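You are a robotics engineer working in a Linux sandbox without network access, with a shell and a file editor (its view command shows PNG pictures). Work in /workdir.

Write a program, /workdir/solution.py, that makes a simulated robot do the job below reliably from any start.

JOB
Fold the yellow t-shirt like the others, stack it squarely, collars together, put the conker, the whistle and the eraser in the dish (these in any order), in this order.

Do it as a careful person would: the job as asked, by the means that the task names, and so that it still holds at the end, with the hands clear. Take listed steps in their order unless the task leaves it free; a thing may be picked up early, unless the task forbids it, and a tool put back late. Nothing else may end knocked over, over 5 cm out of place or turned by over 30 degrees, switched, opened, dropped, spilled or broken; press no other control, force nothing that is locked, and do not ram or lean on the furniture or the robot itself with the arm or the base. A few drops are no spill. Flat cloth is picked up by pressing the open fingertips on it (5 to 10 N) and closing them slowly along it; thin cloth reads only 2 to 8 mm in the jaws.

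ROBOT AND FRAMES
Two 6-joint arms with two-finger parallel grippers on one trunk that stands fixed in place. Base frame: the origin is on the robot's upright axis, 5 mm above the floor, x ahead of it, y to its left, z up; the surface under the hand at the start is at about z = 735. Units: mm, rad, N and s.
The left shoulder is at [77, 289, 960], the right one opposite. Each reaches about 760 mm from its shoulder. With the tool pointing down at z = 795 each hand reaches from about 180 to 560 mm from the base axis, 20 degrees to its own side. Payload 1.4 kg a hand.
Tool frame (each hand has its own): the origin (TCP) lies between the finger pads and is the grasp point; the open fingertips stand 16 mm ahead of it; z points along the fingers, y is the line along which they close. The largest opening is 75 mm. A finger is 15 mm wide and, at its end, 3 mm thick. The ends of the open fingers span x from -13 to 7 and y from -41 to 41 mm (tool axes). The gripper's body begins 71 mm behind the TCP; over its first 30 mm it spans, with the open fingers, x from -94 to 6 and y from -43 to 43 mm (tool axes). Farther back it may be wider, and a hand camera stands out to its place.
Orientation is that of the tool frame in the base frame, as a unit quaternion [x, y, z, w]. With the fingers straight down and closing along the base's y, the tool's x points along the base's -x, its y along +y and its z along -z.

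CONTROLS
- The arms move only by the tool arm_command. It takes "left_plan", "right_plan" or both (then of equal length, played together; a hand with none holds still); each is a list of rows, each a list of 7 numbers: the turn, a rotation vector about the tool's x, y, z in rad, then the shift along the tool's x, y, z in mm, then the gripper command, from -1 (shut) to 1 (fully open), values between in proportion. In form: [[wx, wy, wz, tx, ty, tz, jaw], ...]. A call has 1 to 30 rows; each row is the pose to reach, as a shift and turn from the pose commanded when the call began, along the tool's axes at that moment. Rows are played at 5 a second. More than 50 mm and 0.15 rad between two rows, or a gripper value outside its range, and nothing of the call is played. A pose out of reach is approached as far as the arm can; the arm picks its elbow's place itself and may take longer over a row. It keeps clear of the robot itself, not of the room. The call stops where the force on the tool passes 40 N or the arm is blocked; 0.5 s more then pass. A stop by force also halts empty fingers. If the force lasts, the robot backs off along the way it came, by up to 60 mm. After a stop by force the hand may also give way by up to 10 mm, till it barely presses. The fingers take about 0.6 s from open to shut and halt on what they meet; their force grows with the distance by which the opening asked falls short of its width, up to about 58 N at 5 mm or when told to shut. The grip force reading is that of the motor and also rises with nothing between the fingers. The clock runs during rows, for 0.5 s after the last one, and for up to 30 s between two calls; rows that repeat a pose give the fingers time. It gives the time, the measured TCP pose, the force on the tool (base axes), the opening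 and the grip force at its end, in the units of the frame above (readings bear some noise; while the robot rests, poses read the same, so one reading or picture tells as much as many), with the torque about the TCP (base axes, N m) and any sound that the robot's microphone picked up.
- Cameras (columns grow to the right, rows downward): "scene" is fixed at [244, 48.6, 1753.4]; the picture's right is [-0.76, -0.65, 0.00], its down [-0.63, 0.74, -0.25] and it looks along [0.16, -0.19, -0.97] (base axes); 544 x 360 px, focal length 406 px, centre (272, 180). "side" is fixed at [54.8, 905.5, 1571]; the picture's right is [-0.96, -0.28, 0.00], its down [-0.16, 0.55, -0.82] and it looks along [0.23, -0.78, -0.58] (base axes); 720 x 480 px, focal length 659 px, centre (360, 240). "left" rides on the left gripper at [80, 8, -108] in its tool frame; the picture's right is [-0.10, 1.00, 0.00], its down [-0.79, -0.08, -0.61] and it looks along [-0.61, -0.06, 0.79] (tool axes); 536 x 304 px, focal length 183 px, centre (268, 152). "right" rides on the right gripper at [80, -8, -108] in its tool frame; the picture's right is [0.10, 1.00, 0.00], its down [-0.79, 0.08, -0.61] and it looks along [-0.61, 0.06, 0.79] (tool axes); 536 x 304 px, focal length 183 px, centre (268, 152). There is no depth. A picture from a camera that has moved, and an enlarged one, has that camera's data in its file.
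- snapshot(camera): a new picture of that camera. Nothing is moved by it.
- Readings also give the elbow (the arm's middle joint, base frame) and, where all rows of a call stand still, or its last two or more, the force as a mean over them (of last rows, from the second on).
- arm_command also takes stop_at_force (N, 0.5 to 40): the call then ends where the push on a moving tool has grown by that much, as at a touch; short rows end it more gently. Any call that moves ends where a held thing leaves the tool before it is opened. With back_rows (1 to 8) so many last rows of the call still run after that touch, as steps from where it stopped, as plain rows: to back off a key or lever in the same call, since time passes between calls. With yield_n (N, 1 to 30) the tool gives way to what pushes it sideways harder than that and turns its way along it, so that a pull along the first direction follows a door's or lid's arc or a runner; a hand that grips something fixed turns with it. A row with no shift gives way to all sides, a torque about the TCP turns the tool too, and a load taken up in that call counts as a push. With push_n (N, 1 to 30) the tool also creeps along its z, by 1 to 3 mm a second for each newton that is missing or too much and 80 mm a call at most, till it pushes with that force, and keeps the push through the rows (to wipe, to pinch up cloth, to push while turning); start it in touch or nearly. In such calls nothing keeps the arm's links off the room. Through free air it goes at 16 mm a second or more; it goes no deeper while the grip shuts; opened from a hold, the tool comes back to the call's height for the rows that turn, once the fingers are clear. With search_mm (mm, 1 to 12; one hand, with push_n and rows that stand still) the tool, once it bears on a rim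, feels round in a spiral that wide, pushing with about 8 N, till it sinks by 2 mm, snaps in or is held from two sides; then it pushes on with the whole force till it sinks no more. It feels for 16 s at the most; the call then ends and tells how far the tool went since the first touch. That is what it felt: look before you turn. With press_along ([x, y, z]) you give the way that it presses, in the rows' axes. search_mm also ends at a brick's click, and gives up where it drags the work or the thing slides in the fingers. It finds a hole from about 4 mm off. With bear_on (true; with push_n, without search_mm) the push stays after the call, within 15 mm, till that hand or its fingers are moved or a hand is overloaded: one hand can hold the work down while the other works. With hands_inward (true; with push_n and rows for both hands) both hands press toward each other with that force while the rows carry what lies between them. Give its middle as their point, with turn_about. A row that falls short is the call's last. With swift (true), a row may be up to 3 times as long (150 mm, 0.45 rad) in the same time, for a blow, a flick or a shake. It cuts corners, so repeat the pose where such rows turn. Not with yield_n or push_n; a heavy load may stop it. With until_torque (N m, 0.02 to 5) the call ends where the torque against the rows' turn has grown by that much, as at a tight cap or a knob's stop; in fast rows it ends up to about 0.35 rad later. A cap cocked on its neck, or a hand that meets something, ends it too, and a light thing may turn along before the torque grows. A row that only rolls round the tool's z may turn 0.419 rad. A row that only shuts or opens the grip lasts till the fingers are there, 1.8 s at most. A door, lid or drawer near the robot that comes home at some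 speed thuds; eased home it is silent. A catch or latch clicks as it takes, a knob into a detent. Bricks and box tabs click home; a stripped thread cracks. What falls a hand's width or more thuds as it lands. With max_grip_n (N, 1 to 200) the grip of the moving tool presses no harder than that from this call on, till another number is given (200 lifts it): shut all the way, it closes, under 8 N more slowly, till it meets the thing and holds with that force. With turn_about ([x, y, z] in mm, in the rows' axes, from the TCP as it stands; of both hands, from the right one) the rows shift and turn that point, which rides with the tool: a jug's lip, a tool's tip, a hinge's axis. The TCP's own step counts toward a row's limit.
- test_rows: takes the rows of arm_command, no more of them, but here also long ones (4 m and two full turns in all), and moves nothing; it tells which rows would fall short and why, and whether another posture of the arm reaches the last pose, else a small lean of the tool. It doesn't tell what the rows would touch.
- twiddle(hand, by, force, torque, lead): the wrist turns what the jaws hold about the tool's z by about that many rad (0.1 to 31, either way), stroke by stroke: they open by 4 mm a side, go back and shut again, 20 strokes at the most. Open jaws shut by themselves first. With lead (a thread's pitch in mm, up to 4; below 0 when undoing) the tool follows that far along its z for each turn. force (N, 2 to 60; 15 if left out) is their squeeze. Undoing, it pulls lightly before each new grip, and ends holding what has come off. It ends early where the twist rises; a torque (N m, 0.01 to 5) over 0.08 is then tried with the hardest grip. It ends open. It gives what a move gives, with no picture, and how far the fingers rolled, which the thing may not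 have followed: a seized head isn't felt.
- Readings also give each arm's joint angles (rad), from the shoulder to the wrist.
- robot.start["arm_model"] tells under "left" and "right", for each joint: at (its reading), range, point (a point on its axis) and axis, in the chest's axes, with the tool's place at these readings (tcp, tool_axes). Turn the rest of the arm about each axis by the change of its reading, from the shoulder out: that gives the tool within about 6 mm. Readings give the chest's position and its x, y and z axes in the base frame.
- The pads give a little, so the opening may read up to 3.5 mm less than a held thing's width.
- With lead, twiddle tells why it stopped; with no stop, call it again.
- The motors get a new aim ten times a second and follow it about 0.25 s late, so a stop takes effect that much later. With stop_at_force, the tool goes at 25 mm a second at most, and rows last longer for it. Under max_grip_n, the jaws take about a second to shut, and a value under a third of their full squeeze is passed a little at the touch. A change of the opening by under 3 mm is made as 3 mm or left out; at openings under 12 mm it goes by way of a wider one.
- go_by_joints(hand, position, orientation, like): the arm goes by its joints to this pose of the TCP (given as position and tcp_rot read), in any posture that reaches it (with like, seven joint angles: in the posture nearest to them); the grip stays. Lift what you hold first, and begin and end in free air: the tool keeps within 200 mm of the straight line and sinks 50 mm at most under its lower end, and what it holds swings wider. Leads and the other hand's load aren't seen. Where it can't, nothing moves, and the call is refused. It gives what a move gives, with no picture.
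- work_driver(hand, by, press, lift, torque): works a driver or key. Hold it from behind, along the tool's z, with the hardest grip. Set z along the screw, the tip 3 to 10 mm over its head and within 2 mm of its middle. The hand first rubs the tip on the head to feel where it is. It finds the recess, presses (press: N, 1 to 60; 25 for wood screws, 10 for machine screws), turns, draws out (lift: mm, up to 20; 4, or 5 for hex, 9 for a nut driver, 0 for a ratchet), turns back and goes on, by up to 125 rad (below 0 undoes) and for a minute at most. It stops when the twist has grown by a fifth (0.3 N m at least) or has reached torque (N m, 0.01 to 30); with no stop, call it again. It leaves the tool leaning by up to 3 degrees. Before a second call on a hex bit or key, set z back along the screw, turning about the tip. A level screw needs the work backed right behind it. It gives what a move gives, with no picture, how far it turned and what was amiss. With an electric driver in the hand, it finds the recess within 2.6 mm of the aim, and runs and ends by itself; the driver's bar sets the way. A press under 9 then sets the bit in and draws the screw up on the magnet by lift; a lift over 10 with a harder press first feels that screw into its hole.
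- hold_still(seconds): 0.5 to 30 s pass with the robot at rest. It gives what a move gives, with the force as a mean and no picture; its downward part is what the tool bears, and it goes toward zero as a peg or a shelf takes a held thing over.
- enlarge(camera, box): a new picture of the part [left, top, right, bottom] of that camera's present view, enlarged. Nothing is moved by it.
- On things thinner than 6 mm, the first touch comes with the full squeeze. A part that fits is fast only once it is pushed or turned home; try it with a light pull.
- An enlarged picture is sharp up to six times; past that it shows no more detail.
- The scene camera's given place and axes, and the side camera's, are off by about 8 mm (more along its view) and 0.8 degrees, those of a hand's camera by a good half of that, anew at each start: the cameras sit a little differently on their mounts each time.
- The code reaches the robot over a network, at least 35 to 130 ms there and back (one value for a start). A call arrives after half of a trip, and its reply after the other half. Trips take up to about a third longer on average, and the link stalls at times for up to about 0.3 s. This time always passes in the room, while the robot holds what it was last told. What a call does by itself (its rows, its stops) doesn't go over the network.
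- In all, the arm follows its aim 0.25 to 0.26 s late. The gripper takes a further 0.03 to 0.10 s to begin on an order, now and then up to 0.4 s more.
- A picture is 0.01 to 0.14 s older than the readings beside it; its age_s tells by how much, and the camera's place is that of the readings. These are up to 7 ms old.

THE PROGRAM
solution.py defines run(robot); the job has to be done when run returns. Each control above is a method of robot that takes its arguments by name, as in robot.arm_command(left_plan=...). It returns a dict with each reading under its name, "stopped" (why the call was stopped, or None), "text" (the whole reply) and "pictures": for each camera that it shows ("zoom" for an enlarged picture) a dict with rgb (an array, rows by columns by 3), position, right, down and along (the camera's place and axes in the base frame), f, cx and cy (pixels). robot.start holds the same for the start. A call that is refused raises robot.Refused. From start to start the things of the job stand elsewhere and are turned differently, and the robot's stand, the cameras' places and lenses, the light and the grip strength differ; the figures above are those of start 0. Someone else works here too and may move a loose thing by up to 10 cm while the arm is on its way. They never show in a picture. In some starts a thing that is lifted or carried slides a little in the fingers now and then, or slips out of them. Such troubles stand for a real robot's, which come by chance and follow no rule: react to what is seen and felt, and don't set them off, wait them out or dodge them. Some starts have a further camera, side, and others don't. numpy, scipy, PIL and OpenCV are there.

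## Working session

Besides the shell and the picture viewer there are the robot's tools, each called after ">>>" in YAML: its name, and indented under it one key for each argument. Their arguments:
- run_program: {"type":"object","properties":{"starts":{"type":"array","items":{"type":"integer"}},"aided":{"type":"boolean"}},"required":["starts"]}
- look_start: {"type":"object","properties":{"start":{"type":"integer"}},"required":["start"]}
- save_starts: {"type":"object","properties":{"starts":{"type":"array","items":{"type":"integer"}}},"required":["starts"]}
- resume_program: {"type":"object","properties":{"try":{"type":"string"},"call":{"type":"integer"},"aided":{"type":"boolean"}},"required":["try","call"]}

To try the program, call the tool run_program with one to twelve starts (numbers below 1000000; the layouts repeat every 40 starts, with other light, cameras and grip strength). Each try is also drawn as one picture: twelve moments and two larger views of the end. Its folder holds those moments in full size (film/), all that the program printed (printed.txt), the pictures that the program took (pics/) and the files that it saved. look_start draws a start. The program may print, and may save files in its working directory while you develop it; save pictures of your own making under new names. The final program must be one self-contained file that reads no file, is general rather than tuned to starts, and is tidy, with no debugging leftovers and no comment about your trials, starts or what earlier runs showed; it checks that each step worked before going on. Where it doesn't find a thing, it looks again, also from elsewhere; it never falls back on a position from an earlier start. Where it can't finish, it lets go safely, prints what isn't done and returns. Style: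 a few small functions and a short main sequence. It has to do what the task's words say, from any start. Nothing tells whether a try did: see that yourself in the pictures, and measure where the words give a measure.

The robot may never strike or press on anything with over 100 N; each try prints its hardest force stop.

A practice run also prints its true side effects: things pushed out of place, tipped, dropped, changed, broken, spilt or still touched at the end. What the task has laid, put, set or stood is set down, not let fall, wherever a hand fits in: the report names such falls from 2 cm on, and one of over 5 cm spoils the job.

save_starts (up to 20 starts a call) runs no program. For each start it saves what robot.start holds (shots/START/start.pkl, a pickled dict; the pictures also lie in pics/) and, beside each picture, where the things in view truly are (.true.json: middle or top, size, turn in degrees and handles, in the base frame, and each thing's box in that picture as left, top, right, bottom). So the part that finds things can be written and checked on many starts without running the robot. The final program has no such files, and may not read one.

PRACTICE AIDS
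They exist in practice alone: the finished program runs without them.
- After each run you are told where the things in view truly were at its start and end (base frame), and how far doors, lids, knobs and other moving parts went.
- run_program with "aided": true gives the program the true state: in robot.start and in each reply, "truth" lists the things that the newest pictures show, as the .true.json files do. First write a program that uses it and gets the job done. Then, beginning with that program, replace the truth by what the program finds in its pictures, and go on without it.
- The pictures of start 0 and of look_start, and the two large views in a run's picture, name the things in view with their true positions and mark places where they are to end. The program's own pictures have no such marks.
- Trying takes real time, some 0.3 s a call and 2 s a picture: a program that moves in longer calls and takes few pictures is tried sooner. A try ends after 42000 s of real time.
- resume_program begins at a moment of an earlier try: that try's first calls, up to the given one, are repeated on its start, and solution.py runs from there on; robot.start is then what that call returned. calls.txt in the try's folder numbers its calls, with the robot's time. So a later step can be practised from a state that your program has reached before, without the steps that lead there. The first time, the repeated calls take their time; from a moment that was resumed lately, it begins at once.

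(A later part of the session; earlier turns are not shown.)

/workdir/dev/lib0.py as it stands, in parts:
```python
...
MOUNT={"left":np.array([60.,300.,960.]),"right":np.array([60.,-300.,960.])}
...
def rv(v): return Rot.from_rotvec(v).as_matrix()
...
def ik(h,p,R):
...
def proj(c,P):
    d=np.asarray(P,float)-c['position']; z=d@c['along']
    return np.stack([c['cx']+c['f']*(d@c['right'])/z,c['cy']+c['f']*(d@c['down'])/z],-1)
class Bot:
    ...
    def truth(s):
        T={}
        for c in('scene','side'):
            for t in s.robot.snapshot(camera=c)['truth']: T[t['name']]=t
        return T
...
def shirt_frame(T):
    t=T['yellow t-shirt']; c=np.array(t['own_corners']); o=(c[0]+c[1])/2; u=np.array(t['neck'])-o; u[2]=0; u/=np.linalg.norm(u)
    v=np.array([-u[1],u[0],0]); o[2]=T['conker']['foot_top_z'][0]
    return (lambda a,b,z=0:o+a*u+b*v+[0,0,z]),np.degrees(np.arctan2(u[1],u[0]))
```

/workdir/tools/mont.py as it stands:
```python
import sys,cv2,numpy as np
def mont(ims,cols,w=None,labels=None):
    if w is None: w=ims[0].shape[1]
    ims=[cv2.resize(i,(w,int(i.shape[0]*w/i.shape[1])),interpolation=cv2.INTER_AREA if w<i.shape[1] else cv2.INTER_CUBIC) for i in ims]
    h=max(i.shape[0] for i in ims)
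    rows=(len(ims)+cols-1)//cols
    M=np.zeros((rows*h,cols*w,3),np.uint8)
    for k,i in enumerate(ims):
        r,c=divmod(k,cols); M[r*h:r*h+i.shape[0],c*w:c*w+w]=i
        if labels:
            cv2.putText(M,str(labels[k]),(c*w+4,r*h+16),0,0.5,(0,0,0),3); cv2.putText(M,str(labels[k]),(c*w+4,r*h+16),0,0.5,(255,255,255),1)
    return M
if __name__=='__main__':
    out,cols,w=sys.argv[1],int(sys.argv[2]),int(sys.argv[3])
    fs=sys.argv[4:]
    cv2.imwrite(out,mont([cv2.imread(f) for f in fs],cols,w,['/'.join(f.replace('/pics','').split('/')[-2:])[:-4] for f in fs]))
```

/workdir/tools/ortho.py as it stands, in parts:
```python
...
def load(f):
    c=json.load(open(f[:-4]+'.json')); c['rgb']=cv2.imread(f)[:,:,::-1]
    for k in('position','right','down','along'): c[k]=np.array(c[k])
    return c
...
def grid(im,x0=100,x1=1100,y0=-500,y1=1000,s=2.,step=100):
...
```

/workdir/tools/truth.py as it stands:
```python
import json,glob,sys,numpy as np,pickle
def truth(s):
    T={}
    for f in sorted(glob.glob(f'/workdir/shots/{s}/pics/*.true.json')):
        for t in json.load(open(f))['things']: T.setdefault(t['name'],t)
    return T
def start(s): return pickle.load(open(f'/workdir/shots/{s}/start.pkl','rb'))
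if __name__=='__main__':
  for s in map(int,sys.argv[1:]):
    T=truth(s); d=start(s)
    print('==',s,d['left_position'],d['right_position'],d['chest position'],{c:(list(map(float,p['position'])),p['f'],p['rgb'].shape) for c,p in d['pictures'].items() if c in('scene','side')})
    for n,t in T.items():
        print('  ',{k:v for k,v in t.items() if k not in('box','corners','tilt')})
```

```bash
cd /workdir; python3 tools/truth.py 9 49 89 129 169 209 249 289 329 369 409 449 489 2 42 82 19 59 99 | sed 's/\.0\b//g' | grep -E '==|yellow|green' | cut -c1-230;  python3 tools/mont.py view/a.png 4 480 $(for i in 49 89 129 169 209 249 289 329 369 409; do ls shots/$i/pics/000_s*.png; done)
```

```text
== 9 [302.2, 149, 1005.4] [362, -156.5, 947] [0.1, -0.1, 960] {'scene': ([100.5, 212.7, 1709.2], 464.2, (360, 544, 3)), 'side': ([1, 942.8, 1576.8], 659.4, (480, 720, 3))}
   {'name': 'yellow t-shirt', 'centre': [470, 291, 736], 'top_z': 742, 'own_corners': [[252, 475, 735], [226, 143, 736], [564, 31, 736], [604, 534, 736]], 'lies_open': 1, 'neck': [672, 275, 735]}
   {'name': 'folded green t-shirt', 'centre': [509, -185, 785], 'size': [189, 229, 21], 'yaw': -91, 'foot_top_z': [775, 796]}
== 49 [358.5, 172.4, 958.7] [325.1, -79.4, 959.5] [0.1, 0, 959.9] {'scene': ([203.3, 218.9, 2112.1], 494.5, (360, 544, 3)), 'side': ([85.2, 741.8, 1254.6], 659.4, (480, 720, 3))}
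   {'name': 'yellow t-shirt', 'centre': [470, 291, 748], 'top_z': 754, 'own_corners': [[252, 475, 748], [226, 143, 748], [564, 31, 749], [604, 534, 749]], 'lies_open': 1, 'neck': [672, 275, 748]}
   {'name': 'folded green t-shirt', 'centre': [509, -185, 798], 'size': [189, 229, 21], 'yaw': -91, 'foot_top_z': [788, 808]}
== 89 [339.2, 208.1, 988] [325.9, -76.5, 951.2] [0.1, -0, 960.1] {'scene': ([359.7, 233.3, 1752], 452.4, (360, 544, 3)), 'side': ([246.6, -682.2, 1462.5], 514.8, (480, 720, 3))}
   {'name': 'yellow t-shirt', 'centre': [470, 291, 740], 'top_z': 746, 'own_corners': [[252, 475, 739], [226, 143, 740], [564, 31, 741], [604, 534, 741]], 'lies_open': 1, 'neck': [672, 275, 739]}
   {'name': 'folded green t-shirt', 'centre': [509, -185, 790], 'size': [189, 229, 21], 'yaw': -91, 'foot_top_z': [779, 800]}
== 129 [252.1, 103.3, 1016.5] [264.1, -73.4, 977.2] [-0.1, -0.1, 960] {'scene': ([691.1, -38.8, 1720.7], 343.6, (360, 544, 3)), 'side': ([16, 610.5, 1405.9], 659.4, (480, 720, 3))}
   {'name': 'yellow t-shirt', 'centre': [470, 291, 734], 'top_z': 740, 'own_corners': [[251, 475, 734], [226, 143, 734], [564, 31, 735], [603, 534, 735]], 'lies_open': 1, 'neck': [672, 276, 734]}
   {'name': 'folded green t-shirt', 'centre': [509, -185, 784], 'size': [189, 229, 21], 'yaw': -91, 'foot_top_z': [774, 794]}
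== 169 [377.3, 217.4, 957.5] [265.2, -71.8, 978.5] [0.1, 0, 959.9] {'scene': ([525.3, 150.9, 1765.3], 333, (360, 544, 3)), 'side': ([94, -1029.3, 1544.5], 659.4, (480, 720, 3))}
   {'name': 'yellow t-shirt', 'centre': [470, 291, 747], 'top_z': 753, 'own_corners': [[251, 475, 747], [226, 143, 747], [564, 31, 748], [603, 534, 748]], 'lies_open': 1, 'neck': [672, 276, 747]}
   {'name': 'folded green t-shirt', 'centre': [509, -185, 797], 'size': [189, 229, 21], 'yaw': -91, 'foot_top_z': [786, 807]}
== 209 [297.7, 155.3, 996.4] [324.5, -72.5, 943.7] [-0.1, -0.1, 960.1] {'scene': ([274.9, 186.6, 1751.5], 381, (360, 544, 3)), 'side': ([897.7, -58.7, 1601.6], 488.4, (480, 720, 3))}
   {'name': 'yellow t-shirt', 'centre': [470, 291, 732], 'top_z': 738, 'own_corners': [[252, 475, 732], [226, 143, 732], [564, 31, 733], [604, 534, 733]], 'lies_open': 1, 'neck': [672, 275, 732]}
   {'name': 'folded green t-shirt', 'centre': [509, -185, 782], 'size': [189, 229, 21], 'yaw': -91, 'foot_top_z': [772, 792]}
== 249 [309.1, 127.4, 956] [322.8, -80.5, 957] [0.1, -0.2, 960.1] {'scene': ([-1.9, 178.3, 2069.3], 494.5, (360, 544, 3)), 'side': ([865, -106.3, 1633.8], 471.1, (480, 720, 3))}
   {'name': 'yellow t-shirt', 'centre': [470, 291, 745], 'top_z': 752, 'own_corners': [[252, 475, 745], [226, 143, 745], [564, 31, 746], [604, 534, 746]], 'lies_open': 1, 'neck': [672, 275, 745]}
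   {'name': 'folded green t-shirt', 'centre': [509, -185, 795], 'size': [189, 229, 21], 'yaw': -91, 'foot_top_z': [785, 805]}
== 289 [286, 176, 996.9] [260.3, -76.5, 993.6] [-0, -0.1, 960.2] {'scene': ([141.9, 63.1, 2114.5], 494.5, (360, 544, 3)), 'side': ([146.5, -566.9, 1552.5], 515.9, (480, 720, 3))}
   {'name': 'yellow t-shirt', 'centre': [470, 291, 741], 'top_z': 747, 'own_corners': [[251, 475, 740], [226, 143, 741], [564, 31, 741], [603, 534, 741]], 'lies_open': 1, 'neck': [672, 276, 740]}
   {'name': 'folded green t-shirt', 'centre': [509, -185, 790], 'size': [189, 229, 21], 'yaw': -91, 'foot_top_z': [780, 801]}
== 329 [347.8, 193.5, 943.8] [259.5, -79, 987.5] [0.1, -0, 959.8] {'scene': ([95.4, 273.3, 2065], 494.5, (360, 544, 3)), 'side': ([943.9, -14.6, 1566.7], 514.5, (480, 720, 3))}
   {'name': 'yellow t-shirt', 'centre': [470, 291, 734], 'top_z': 740, 'own_corners': [[251, 475, 733], [226, 143, 733], [564, 31, 734], [603, 534, 734]], 'lies_open': 1, 'neck': [672, 276, 733]}
   {'name': 'folded green t-shirt', 'centre': [509, -185, 783], 'size': [189, 229, 21], 'yaw': -91, 'foot_top_z': [773, 794]}
== 369 [295.5, 159.9, 990] [311, -118, 961.3] [-0, 0.1, 960] {'scene': ([202.4, 272.3, 1732.2], 400.8, (360, 544, 3)), 'side': ([18.6, 864, 1700.3], 659.4, (480, 720, 3))}
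   {'name': 'yellow t-shirt', 'centre': [470, 291, 750], 'top_z': 756, 'own_corners': [[252, 475, 749], [226, 143, 750], [564, 31, 750], [604, 534, 750]], 'lies_open': 1, 'neck': [672, 275, 749]}
   {'name': 'folded green t-shirt', 'centre': [509, -185, 800], 'size': [189, 229, 21], 'yaw': -91, 'foot_top_z': [789, 810]}
== 409 [252.7, 110.6, 1017.1] [327, -75.8, 957.2] [-0.1, 0.1, 960] {'scene': ([242.5, 106.3, 1776.2], 358.3, (360, 544, 3)), 'side': ([44, 632, 1409.5], 659.4, (480, 720, 3))}
   {'name': 'yellow t-shirt', 'centre': [470, 291, 746], 'top_z': 752, 'own_corners': [[251, 475, 746], [226, 143, 746], [564, 31, 747], [603, 534, 747]], 'lies_open': 1, 'neck': [672, 276, 746]}
   {'name': 'folded green t-shirt', 'centre': [509, -185, 796], 'size': [189, 229, 21], 'yaw': -91, 'foot_top_z': [785, 806]}
== 449 [355.3, 178.4, 958.2] [319.1, -101.5, 958.8] [0.1, 0, 960.1] {'scene': ([122.9, 225.6, 2096], 494.5, (360, 544, 3)), 'side': ([295.6, -746.8, 1390.4], 566.3, (480, 720, 3))}
   {'name': 'yellow t-shirt', 'centre': [470, 291, 748], 'top_z': 754, 'own_corners': [[251, 475, 747], [226, 143, 748], [564, 31, 748], [603, 534, 748]], 'lies_open': 1, 'neck': [672, 276, 747]}
   {'name': 'folded green t-shirt', 'centre': [509, -185, 797], 'size': [189, 229, 21], 'yaw': -91, 'foot_top_z': [787, 808]}
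== 489 [298.2, 154.5, 969.1] [255.3, -91.7, 1003.2] [-0, -0, 959.8] {'scene': ([74.4, 107.8, 2091.5], 494.5, (360, 544, 3)), 'side': ([135, 613.5, 1471], 650.4, (480, 720, 3))}
   {'name': 'yellow t-shirt', 'centre': [470, 291, 736], 'top_z': 742, 'own_corners': [[251, 475, 736], [226, 143, 736], [564, 31, 737], [603, 534, 737]], 'lies_open': 1, 'neck': [672, 276, 736]}
   {'name': 'folded green t-shirt', 'centre': [509, -185, 786], 'size': [189, 229, 21], 'yaw': -91, 'foot_top_z': [776, 796]}
== 2 [309.2, 121.4, 987.3] [269.4, -458.3, 986.6] [-0.1, 0, 960.1] {'scene': ([217.4, -7.4, 1751.5], 387.9, (360, 544, 3)), 'side': ([321.8, -580, 1628.7], 526.3, (480, 720, 3))}
   {'name': 'yellow t-shirt', 'centre': [587, 276, 749], 'top_z': 756, 'own_corners': [[360, 449, 749], [350, 117, 749], [693, 21, 750], [709, 525, 750]], 'lies_open': 1, 'neck': [789, 270, 749]}
== 42 [352.2, 183.7, 947.5] [364.2, -150.8, 947.8] [-0.1, -0.1, 960] {'scene': ([277.3, 202.2, 1707.2], 454, (360, 544, 3)), 'side': ([1073.6, 101.4, 1517.2], 524.3, (480, 720, 3))}
   {'name': 'yellow t-shirt', 'centre': [587, 276, 737], 'top_z': 743, 'own_corners': [[360, 449, 736], [350, 116, 737], [693, 21, 737], [709, 524, 737]], 'lies_open': 1, 'neck': [790, 270, 736]}
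   {'name': 'folded green t-shirt', 'centre': [645, -207, 786], 'size': [189, 229, 21], 'yaw': -92, 'foot_top_z': [776, 797]}
== 82 [348.6, 188.6, 958.1] [266.9, -458.3, 1020.2] [-0.2, 0.1, 959.9] {'scene': ([175.4, -141, 1745.6], 381.8, (360, 544, 3)), 'side': ([1006.7, 89.8, 1612.9], 497.4, (480, 720, 3))}
   {'name': 'yellow t-shirt', 'centre': [587, 276, 748], 'top_z': 754, 'own_corners': [[360, 449, 747], [350, 116, 748], [693, 21, 748], [709, 524, 748]], 'lies_open': 1, 'neck': [790, 270, 747]}
== 19 [293.1, 268.3, 954.3] [270, -7.1, 955.1] [-0.1, 0.1, 960] {'scene': ([222.1, -571.1, 1887.9], 494.5, (360, 544, 3)), 'side': ([1028.6, 444.2, 1904.6], 659.4, (480, 720, 3))}
   {'name': 'yellow t-shirt', 'centre': [485, 421, 745], 'top_z': 751, 'own_corners': [[239, 567, 744], [269, 235, 745], [621, 180, 745], [577, 683, 745]], 'lies_open': 1, 'neck': [687, 439, 744]}
   {'name': 'folded green t-shirt', 'centre': [595, -10, 795], 'size': [189, 229, 21], 'yaw': -79, 'foot_top_z': [784, 805]}
== 59 [310.2, 249, 1002.3] [267.3, -3.5, 957.9] [0.1, -0.1, 959.9] {'scene': ([478.9, 190.9, 1769.2], 340.9, (360, 544, 3)), 'side': ([-116.9, 959.4, 1584.6], 659.4, (480, 720, 3))}
   {'name': 'yellow t-shirt', 'centre': [485, 421, 747], 'top_z': 753, 'own_corners': [[239, 567, 747], [269, 235, 747], [621, 180, 748], [577, 683, 748]], 'lies_open': 1, 'neck': [687, 439, 746]}
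   {'name': 'folded green t-shirt', 'centre': [595, -10, 797], 'size': [189, 229, 21], 'yaw': -79, 'foot_top_z': [786, 807]}
== 99 [276.3, 285.3, 978.3] [269, -19.9, 985.7] [-0.1, 0, 960] {'scene': ([268, 271.8, 1732.9], 361.7, (360, 544, 3)), 'side': ([1034.7, -126.5, 1452.5], 486.7, (480, 720, 3))}
   {'name': 'yellow t-shirt', 'centre': [485, 422, 735], 'top_z': 741, 'own_corners': [[239, 567, 734], [269, 235, 735], [621, 181, 735], [576, 683, 735]], 'lies_open': 1, 'neck': [687, 440, 734]}
   {'name': 'folded green t-shirt', 'centre': [595, -10, 784], 'size': [189, 229, 21], 'yaw': -79, 'foot_top_z': [774, 795]}
```

View /workdir/view/a.png

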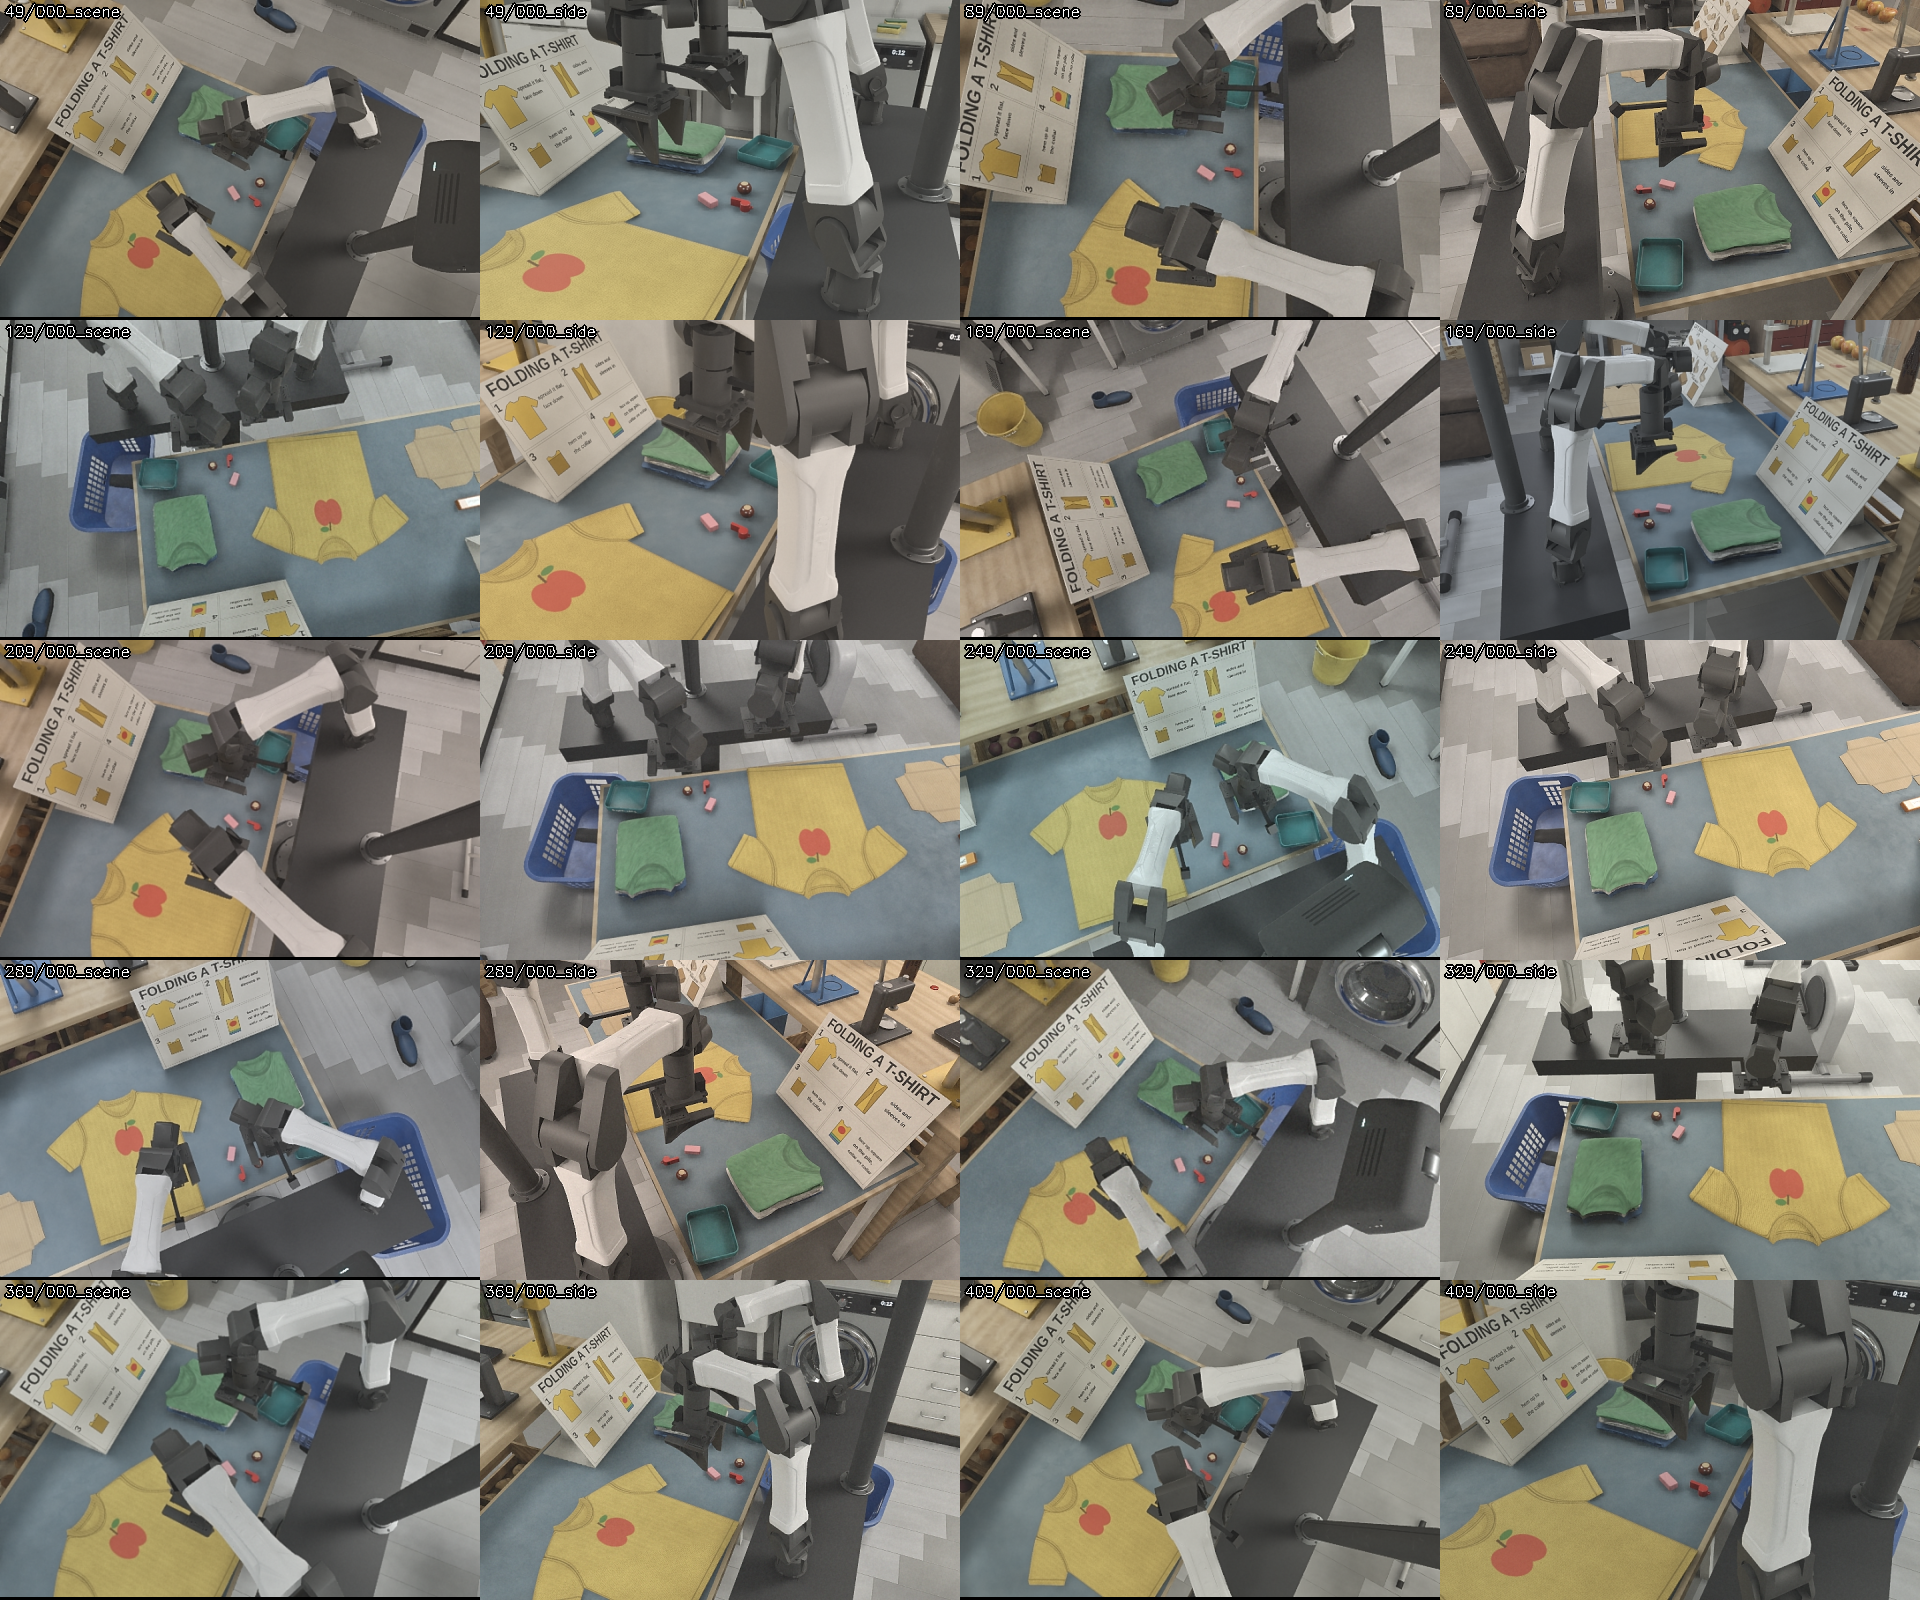

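```bash
cd /workdir; cat > /tmp/a.py <<'E'
import sys; sys.path.insert(0,'/workdir/tools'); sys.path.insert(0,'/workdir/dev')
from ortho import *; from truth import *; from mont import mont
from lib0 import shirt_frame,rv
from scipy.optimize import least_squares
s=329;T=truth(s);P,yaw=shirt_frame(T);c=start(s)['pictures']['side']
A,B=np.meshgrid(np.arange(500,-50,-.5),np.arange(300,-300,-.5),indexing='ij')
o=P(0,0,3);u=P(1,0,3)-o;v=P(0,1,3)-o
uv=proj(c,o+A[...,None]*u+B[...,None]*v).astype(np.float32)-.5
im=cv2.remap(np.ascontiguousarray(c['rgb'][:,:,::-1]),uv[...,0],uv[...,1],cv2.INTER_CUBIC)
m=((im[...,2].astype(int)-im[...,0])>30).astype(np.uint8);m=cv2.morphologyEx(m,cv2.MORPH_OPEN,np.ones((3,3)))
k=max(cv2.findContours(m,0,1)[0],key=cv2.contourArea);p=cv2.approxPolyDP(k,6,True)[:,0]
print(np.c_[500-p[:,1]/2,300-p[:,0]/2])
cv2.imwrite('/workdir/view/a.png',grid(im,-50,500,-300,300,.5,50))
# hand camera errors
for s in list(range(12)):
  for h in('left','right','scene'):
    c=start(s)['pictures'][h]; th=json.load(open(f'/workdir/shots/{s}/pics/000_{h}.true.json'))['things']
    out=[]
    for t in th:
        if t['name'] in('conker','eraser','whistle') and 'box' in t:
            b=t['box'];uv=np.array([b[0]+b[2],b[1]+b[3]])/2
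            d=c['along']+c['right']*(uv[0]-c['cx'])/c['f']+c['down']*(uv[1]-c['cy'])/c['f']
            q=c['position']+d*(t['centre'][2]-c['position'][2])/d[2]
            out.append((q-t['centre'])[:2])
    print(s,h,*out)
E
python3 /tmp/a.py
```

```text
[[ 347.  -263.5]
 [ 403.  -171.5]
 [ 438.   -83. ]
 [ 453.   -62.5]
 [ 443.5  -45. ]
 [ 438.   -15. ]
 [ 440.5   20.5]
 [ 452.    47. ]
 [ 439.5   61.5]
 [ 399.   158.5]
 [ 352.   237.5]
 [ 342.5  247.5]
 [ 332.5  249. ]
 [ 250.   198.5]
 [ 248.5  191. ]
 [ 264.   160. ]
 [ 260.   156.5]
 [   5.   154. ]
 [   1.   147. ]
 [  -0.5  -24.5]
 [  -4.5  -14.5]
 [ -30.5  300. ]
 [ -37.5  300. ]
 [  11.5 -299.5]
 [  19.5 -299.5]
 [  10.  -179. ]
 [  17.5 -176. ]
 [ 262.5 -175.5]
 [ 265.  -179. ]
 [ 250.5 -212. ]
 [ 332.5 -263.5]]
0 left [ -1.5 -19.5] [ -3.  -14.3] [-3.2 -2.6]
0 right [-14.9 -21. ] [-18.8 -13.9] [-20.5  -5. ]
0 scene [19.9  5.3] [17.3  1.1] [20.7  4.2]
1 left [ 16.9 -21. ] [ 28.5 -25.5] [ 20.6 -18.8]
1 right [-8.4 -7.1] [ 3.3 -0.2] [-9.2  1.7]
1 scene [-19.1  -0.6] [-17.1  -5.3] [-14.  -11.4]
2 left [-12.9   5.3] [0.1 6.3] [-4.7 -0.7]
2 right [-30.8 -25.6] [-23.3 -26.7] [-33.7 -34.4]
2 scene [ 8.1 -4.9] [11.3 -4.4] [ 7.7 -4.4]
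3 left [ 27.3 -25.3] [ 19.9 -24.2] [ 23.7 -18.3]
3 right [ 3.7 -4.7] [ 8.2 -3.8] [ 9.4 -5.3]
3 scene [-12.7   5.5] [-12.3  -0.6] [-13.7   5.6]
4 left [-8.5  2.3] [-6.  -1.7] [-6.5 -1. ]
4 right [3.6 9.8] [ 0.9 12.3]
4 scene [-12.2   9.9] [-9.7  5.2] [-13.2   7.2]
5 left [-12.8  11.2] [-12.7  10.9] [-11.    7.5]
5 right [ 8.4 -8.9] [ 5.3 -4.5] [13.  -3.6]
5 scene [ 7.6 15.5] [ 5.3 15.2] [ 6.2 16.8]
6 left [-10.6  16.5] [-11.   18.3] [-5.9 21.4]
6 right [48.3  2.6] [32.3 32.3]
6 scene [ 4.7 -9.8] [ 7.2 -6.4] [ 5.4 -9.7]
7 left [ -4.3 -14. ] [-4.9 -6.5] [-6.2 -5.2]
7 right [0.1 6. ] [ 0.4 10.2] [ 0.6 10.9]
7 scene [-11.2 -20.6] [ -7.7 -18.6] [-11.1 -21.2]
8 left [  3.1 -40.7] [ -4.5 -26.2] [ -1.5 -28.7]
8 right [-14.1   8.9] [-18.4   2.4] [-17.9  12.6]
8 scene [-6.4  7.4] [-6.2  8.6] [-7.8  8.5]
9 left [ 7.8 -2.5] [ 0.1 -7.9] [1.6 2.5]
9 right [-9.9 -4.9] [-11.6  -4.4] [-14.2   2.9]
9 scene [14.2  3.4] [12.3 -1.2] [15.4  3.3]
10 left [0.2 8.9] [-3.5  9.9] [-3.8  8.8]
10 right [4.7 6.2] [4.9 7. ] [4.7 7.9]
10 scene [10.5  4.7] [8.1 0.5] [7.8 4.2]
11 left [16.2 -8. ] [25.5 -9.4] [14.3 -6.8]
11 right [ 5.5 35.7] [17.1 34.6] [10.3 38.5]
11 scene [-17.9   6.1] [-17.1   3.5] [-17.8   5.6]
```

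View /workdir/view/a.png

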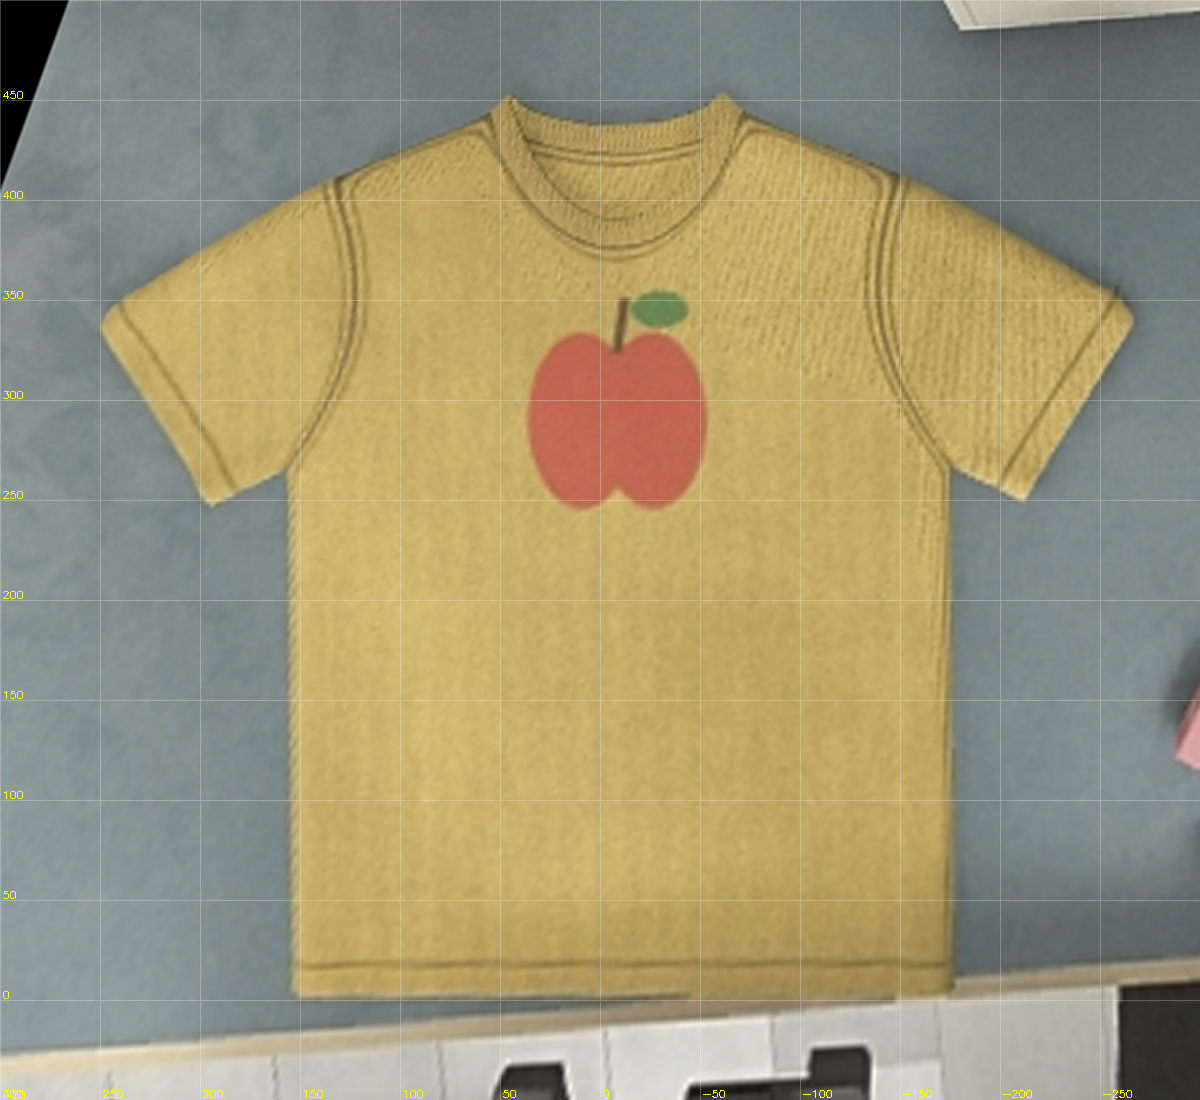

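```bash
cd /workdir; cat >> dev/lib0.py <<'E'
def fk(h,q):
    """returns tcp, R, jacobian (6x6; mm and rad) for seven readings"""
    s=-1 if h=="left" else 1
    steps=[([0,0,0],[0,0,s],q[0]),([20,0,0],[0,1,0],q[1]),([0,0,264],[0,1,0],q[3]-np.pi/2),([245,0,60],[0,1,0],q[4]),([74,0,0],[0,0,-s],q[5]-np.pi/2),([0,0,0],[s,0,0],q[6])]
    p=MOUNT[h].copy();R=np.eye(3);P=[];A=[]
    for t,a,v in steps:
        p=p+R@t; P.append(p); A.append(R@a); R=R@rv(np.array(a)*v)
    p=p+R@[166.3,0,-44]; A=np.array(A)
    return p,R@np.array([[0,0,1],[0,1,0],[-1,0,0.]]),np.vstack([np.cross(A,p-np.array(P)).T,A.T])
SIX=[0,1,3,4,5,6]
E
cat > tools/stiff.py <<'E'
import sys,glob; sys.path.insert(0,'/workdir/dev')
from lib0 import *
np.set_printoptions(precision=2)
for f in sys.argv[1:]:
  D=[];Tq=[]
  for plans,kw,r in pickle.load(open(f,'rb')):
    for h,rows in plans.items():
        q=np.array(r[h+'_joint angles']); qc,_=ik(h,*rows[-1][:2]); p,R,J=fk(h,q)
        tau=-(J[:3].T@r[h+'_ft_force']/1000+J[3:].T@r[h+'_moment'])
        D.append((qc-q)[SIX]);Tq.append(tau)
        if len(sys.argv)<3: print(h,p-r[h+'_position'],D[-1]*1000,tau)
  D=np.array(D);Tq=np.array(Tq); print(f,np.array([np.polyfit(D[:,i],Tq[:,i],1) for i in range(6)]).T.ravel())
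E
find runs -name log.pkl; python3 tools/stiff.py $(find runs/004_start0 -name log.pkl); python3 tools/stiff.py $(find runs -name log.pkl)
```

```text
runs/004_start9/log.pkl
runs/004_start4/log.pkl
runs/004_start0/log.pkl
left [-0.01 -0.15 -0.32] [ -1.86  10.87  -1.21  -3.07 -14.2   -7.06] [ 0.13  0.16 -0.61 -0.69 -0.13 -0.08]
right [0.21 0.02 0.19] [-10.52  -8.38   7.45 -10.47   4.85 -13.54] [-0.29  0.12  0.65  0.41  0.22 -0.1 ]
left [-0.13  0.42  0.21] [  0.14  55.1    7.84 -51.35 -14.2   -4.06] [-0.04  3.44  1.33 -0.87  0.11 -0.04]
left [ 0.16 -0.07  0.14] [ -1.86  46.1   12.84 -55.35  11.8   -2.06] [-0.2   3.18  1.58 -0.42  0.07  0.01]
left [0.3  0.14 0.16] [  7.61 -12.07 -17.29  22.95  11.8    9.41] [ 0.21 -0.21  1.1   1.21 -0.1   0.12]
left [ 0.6  -0.18  0.28] [ 5.97 16.68 -0.74  1.65 15.8   7.77] [ 0.43  0.38 -0.04 -0.28 -0.2   0.13]
left [ 0.38 -0.14  0.41] [ 1.97  9.68 -0.74 -0.35  6.8   3.77] [ 0.08  0.07 -0.48 -0.47 -0.04  0.02]
left [-0.22  0.01  0.17] [  8.64  -1.13 -15.27  11.99  11.8   10.44] [ 0.2  -0.47 -0.88 -0.26 -0.21  0.17]
runs/004_start0/log.pkl [30.81 60.01 41.5  13.55 -3.93 11.34  0.03 -0.04  0.37 -0.03 -0.02  0.02]
runs/004_start9/log.pkl [48.92 56.06 69.07 14.73 -4.36 18.86  0.03 -0.09  0.38  0.04  0.03  0.04]
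runs/004_start4/log.pkl [18.27 65.28 48.24 12.89 -3.98 15.75 -0.02 -0.37 -0.22 -0.37 -0.12 -0.02]
runs/004_start0/log.pkl [30.81 60.01 41.5  13.55 -3.93 11.34  0.03 -0.04  0.37 -0.03 -0.02  0.02]
```

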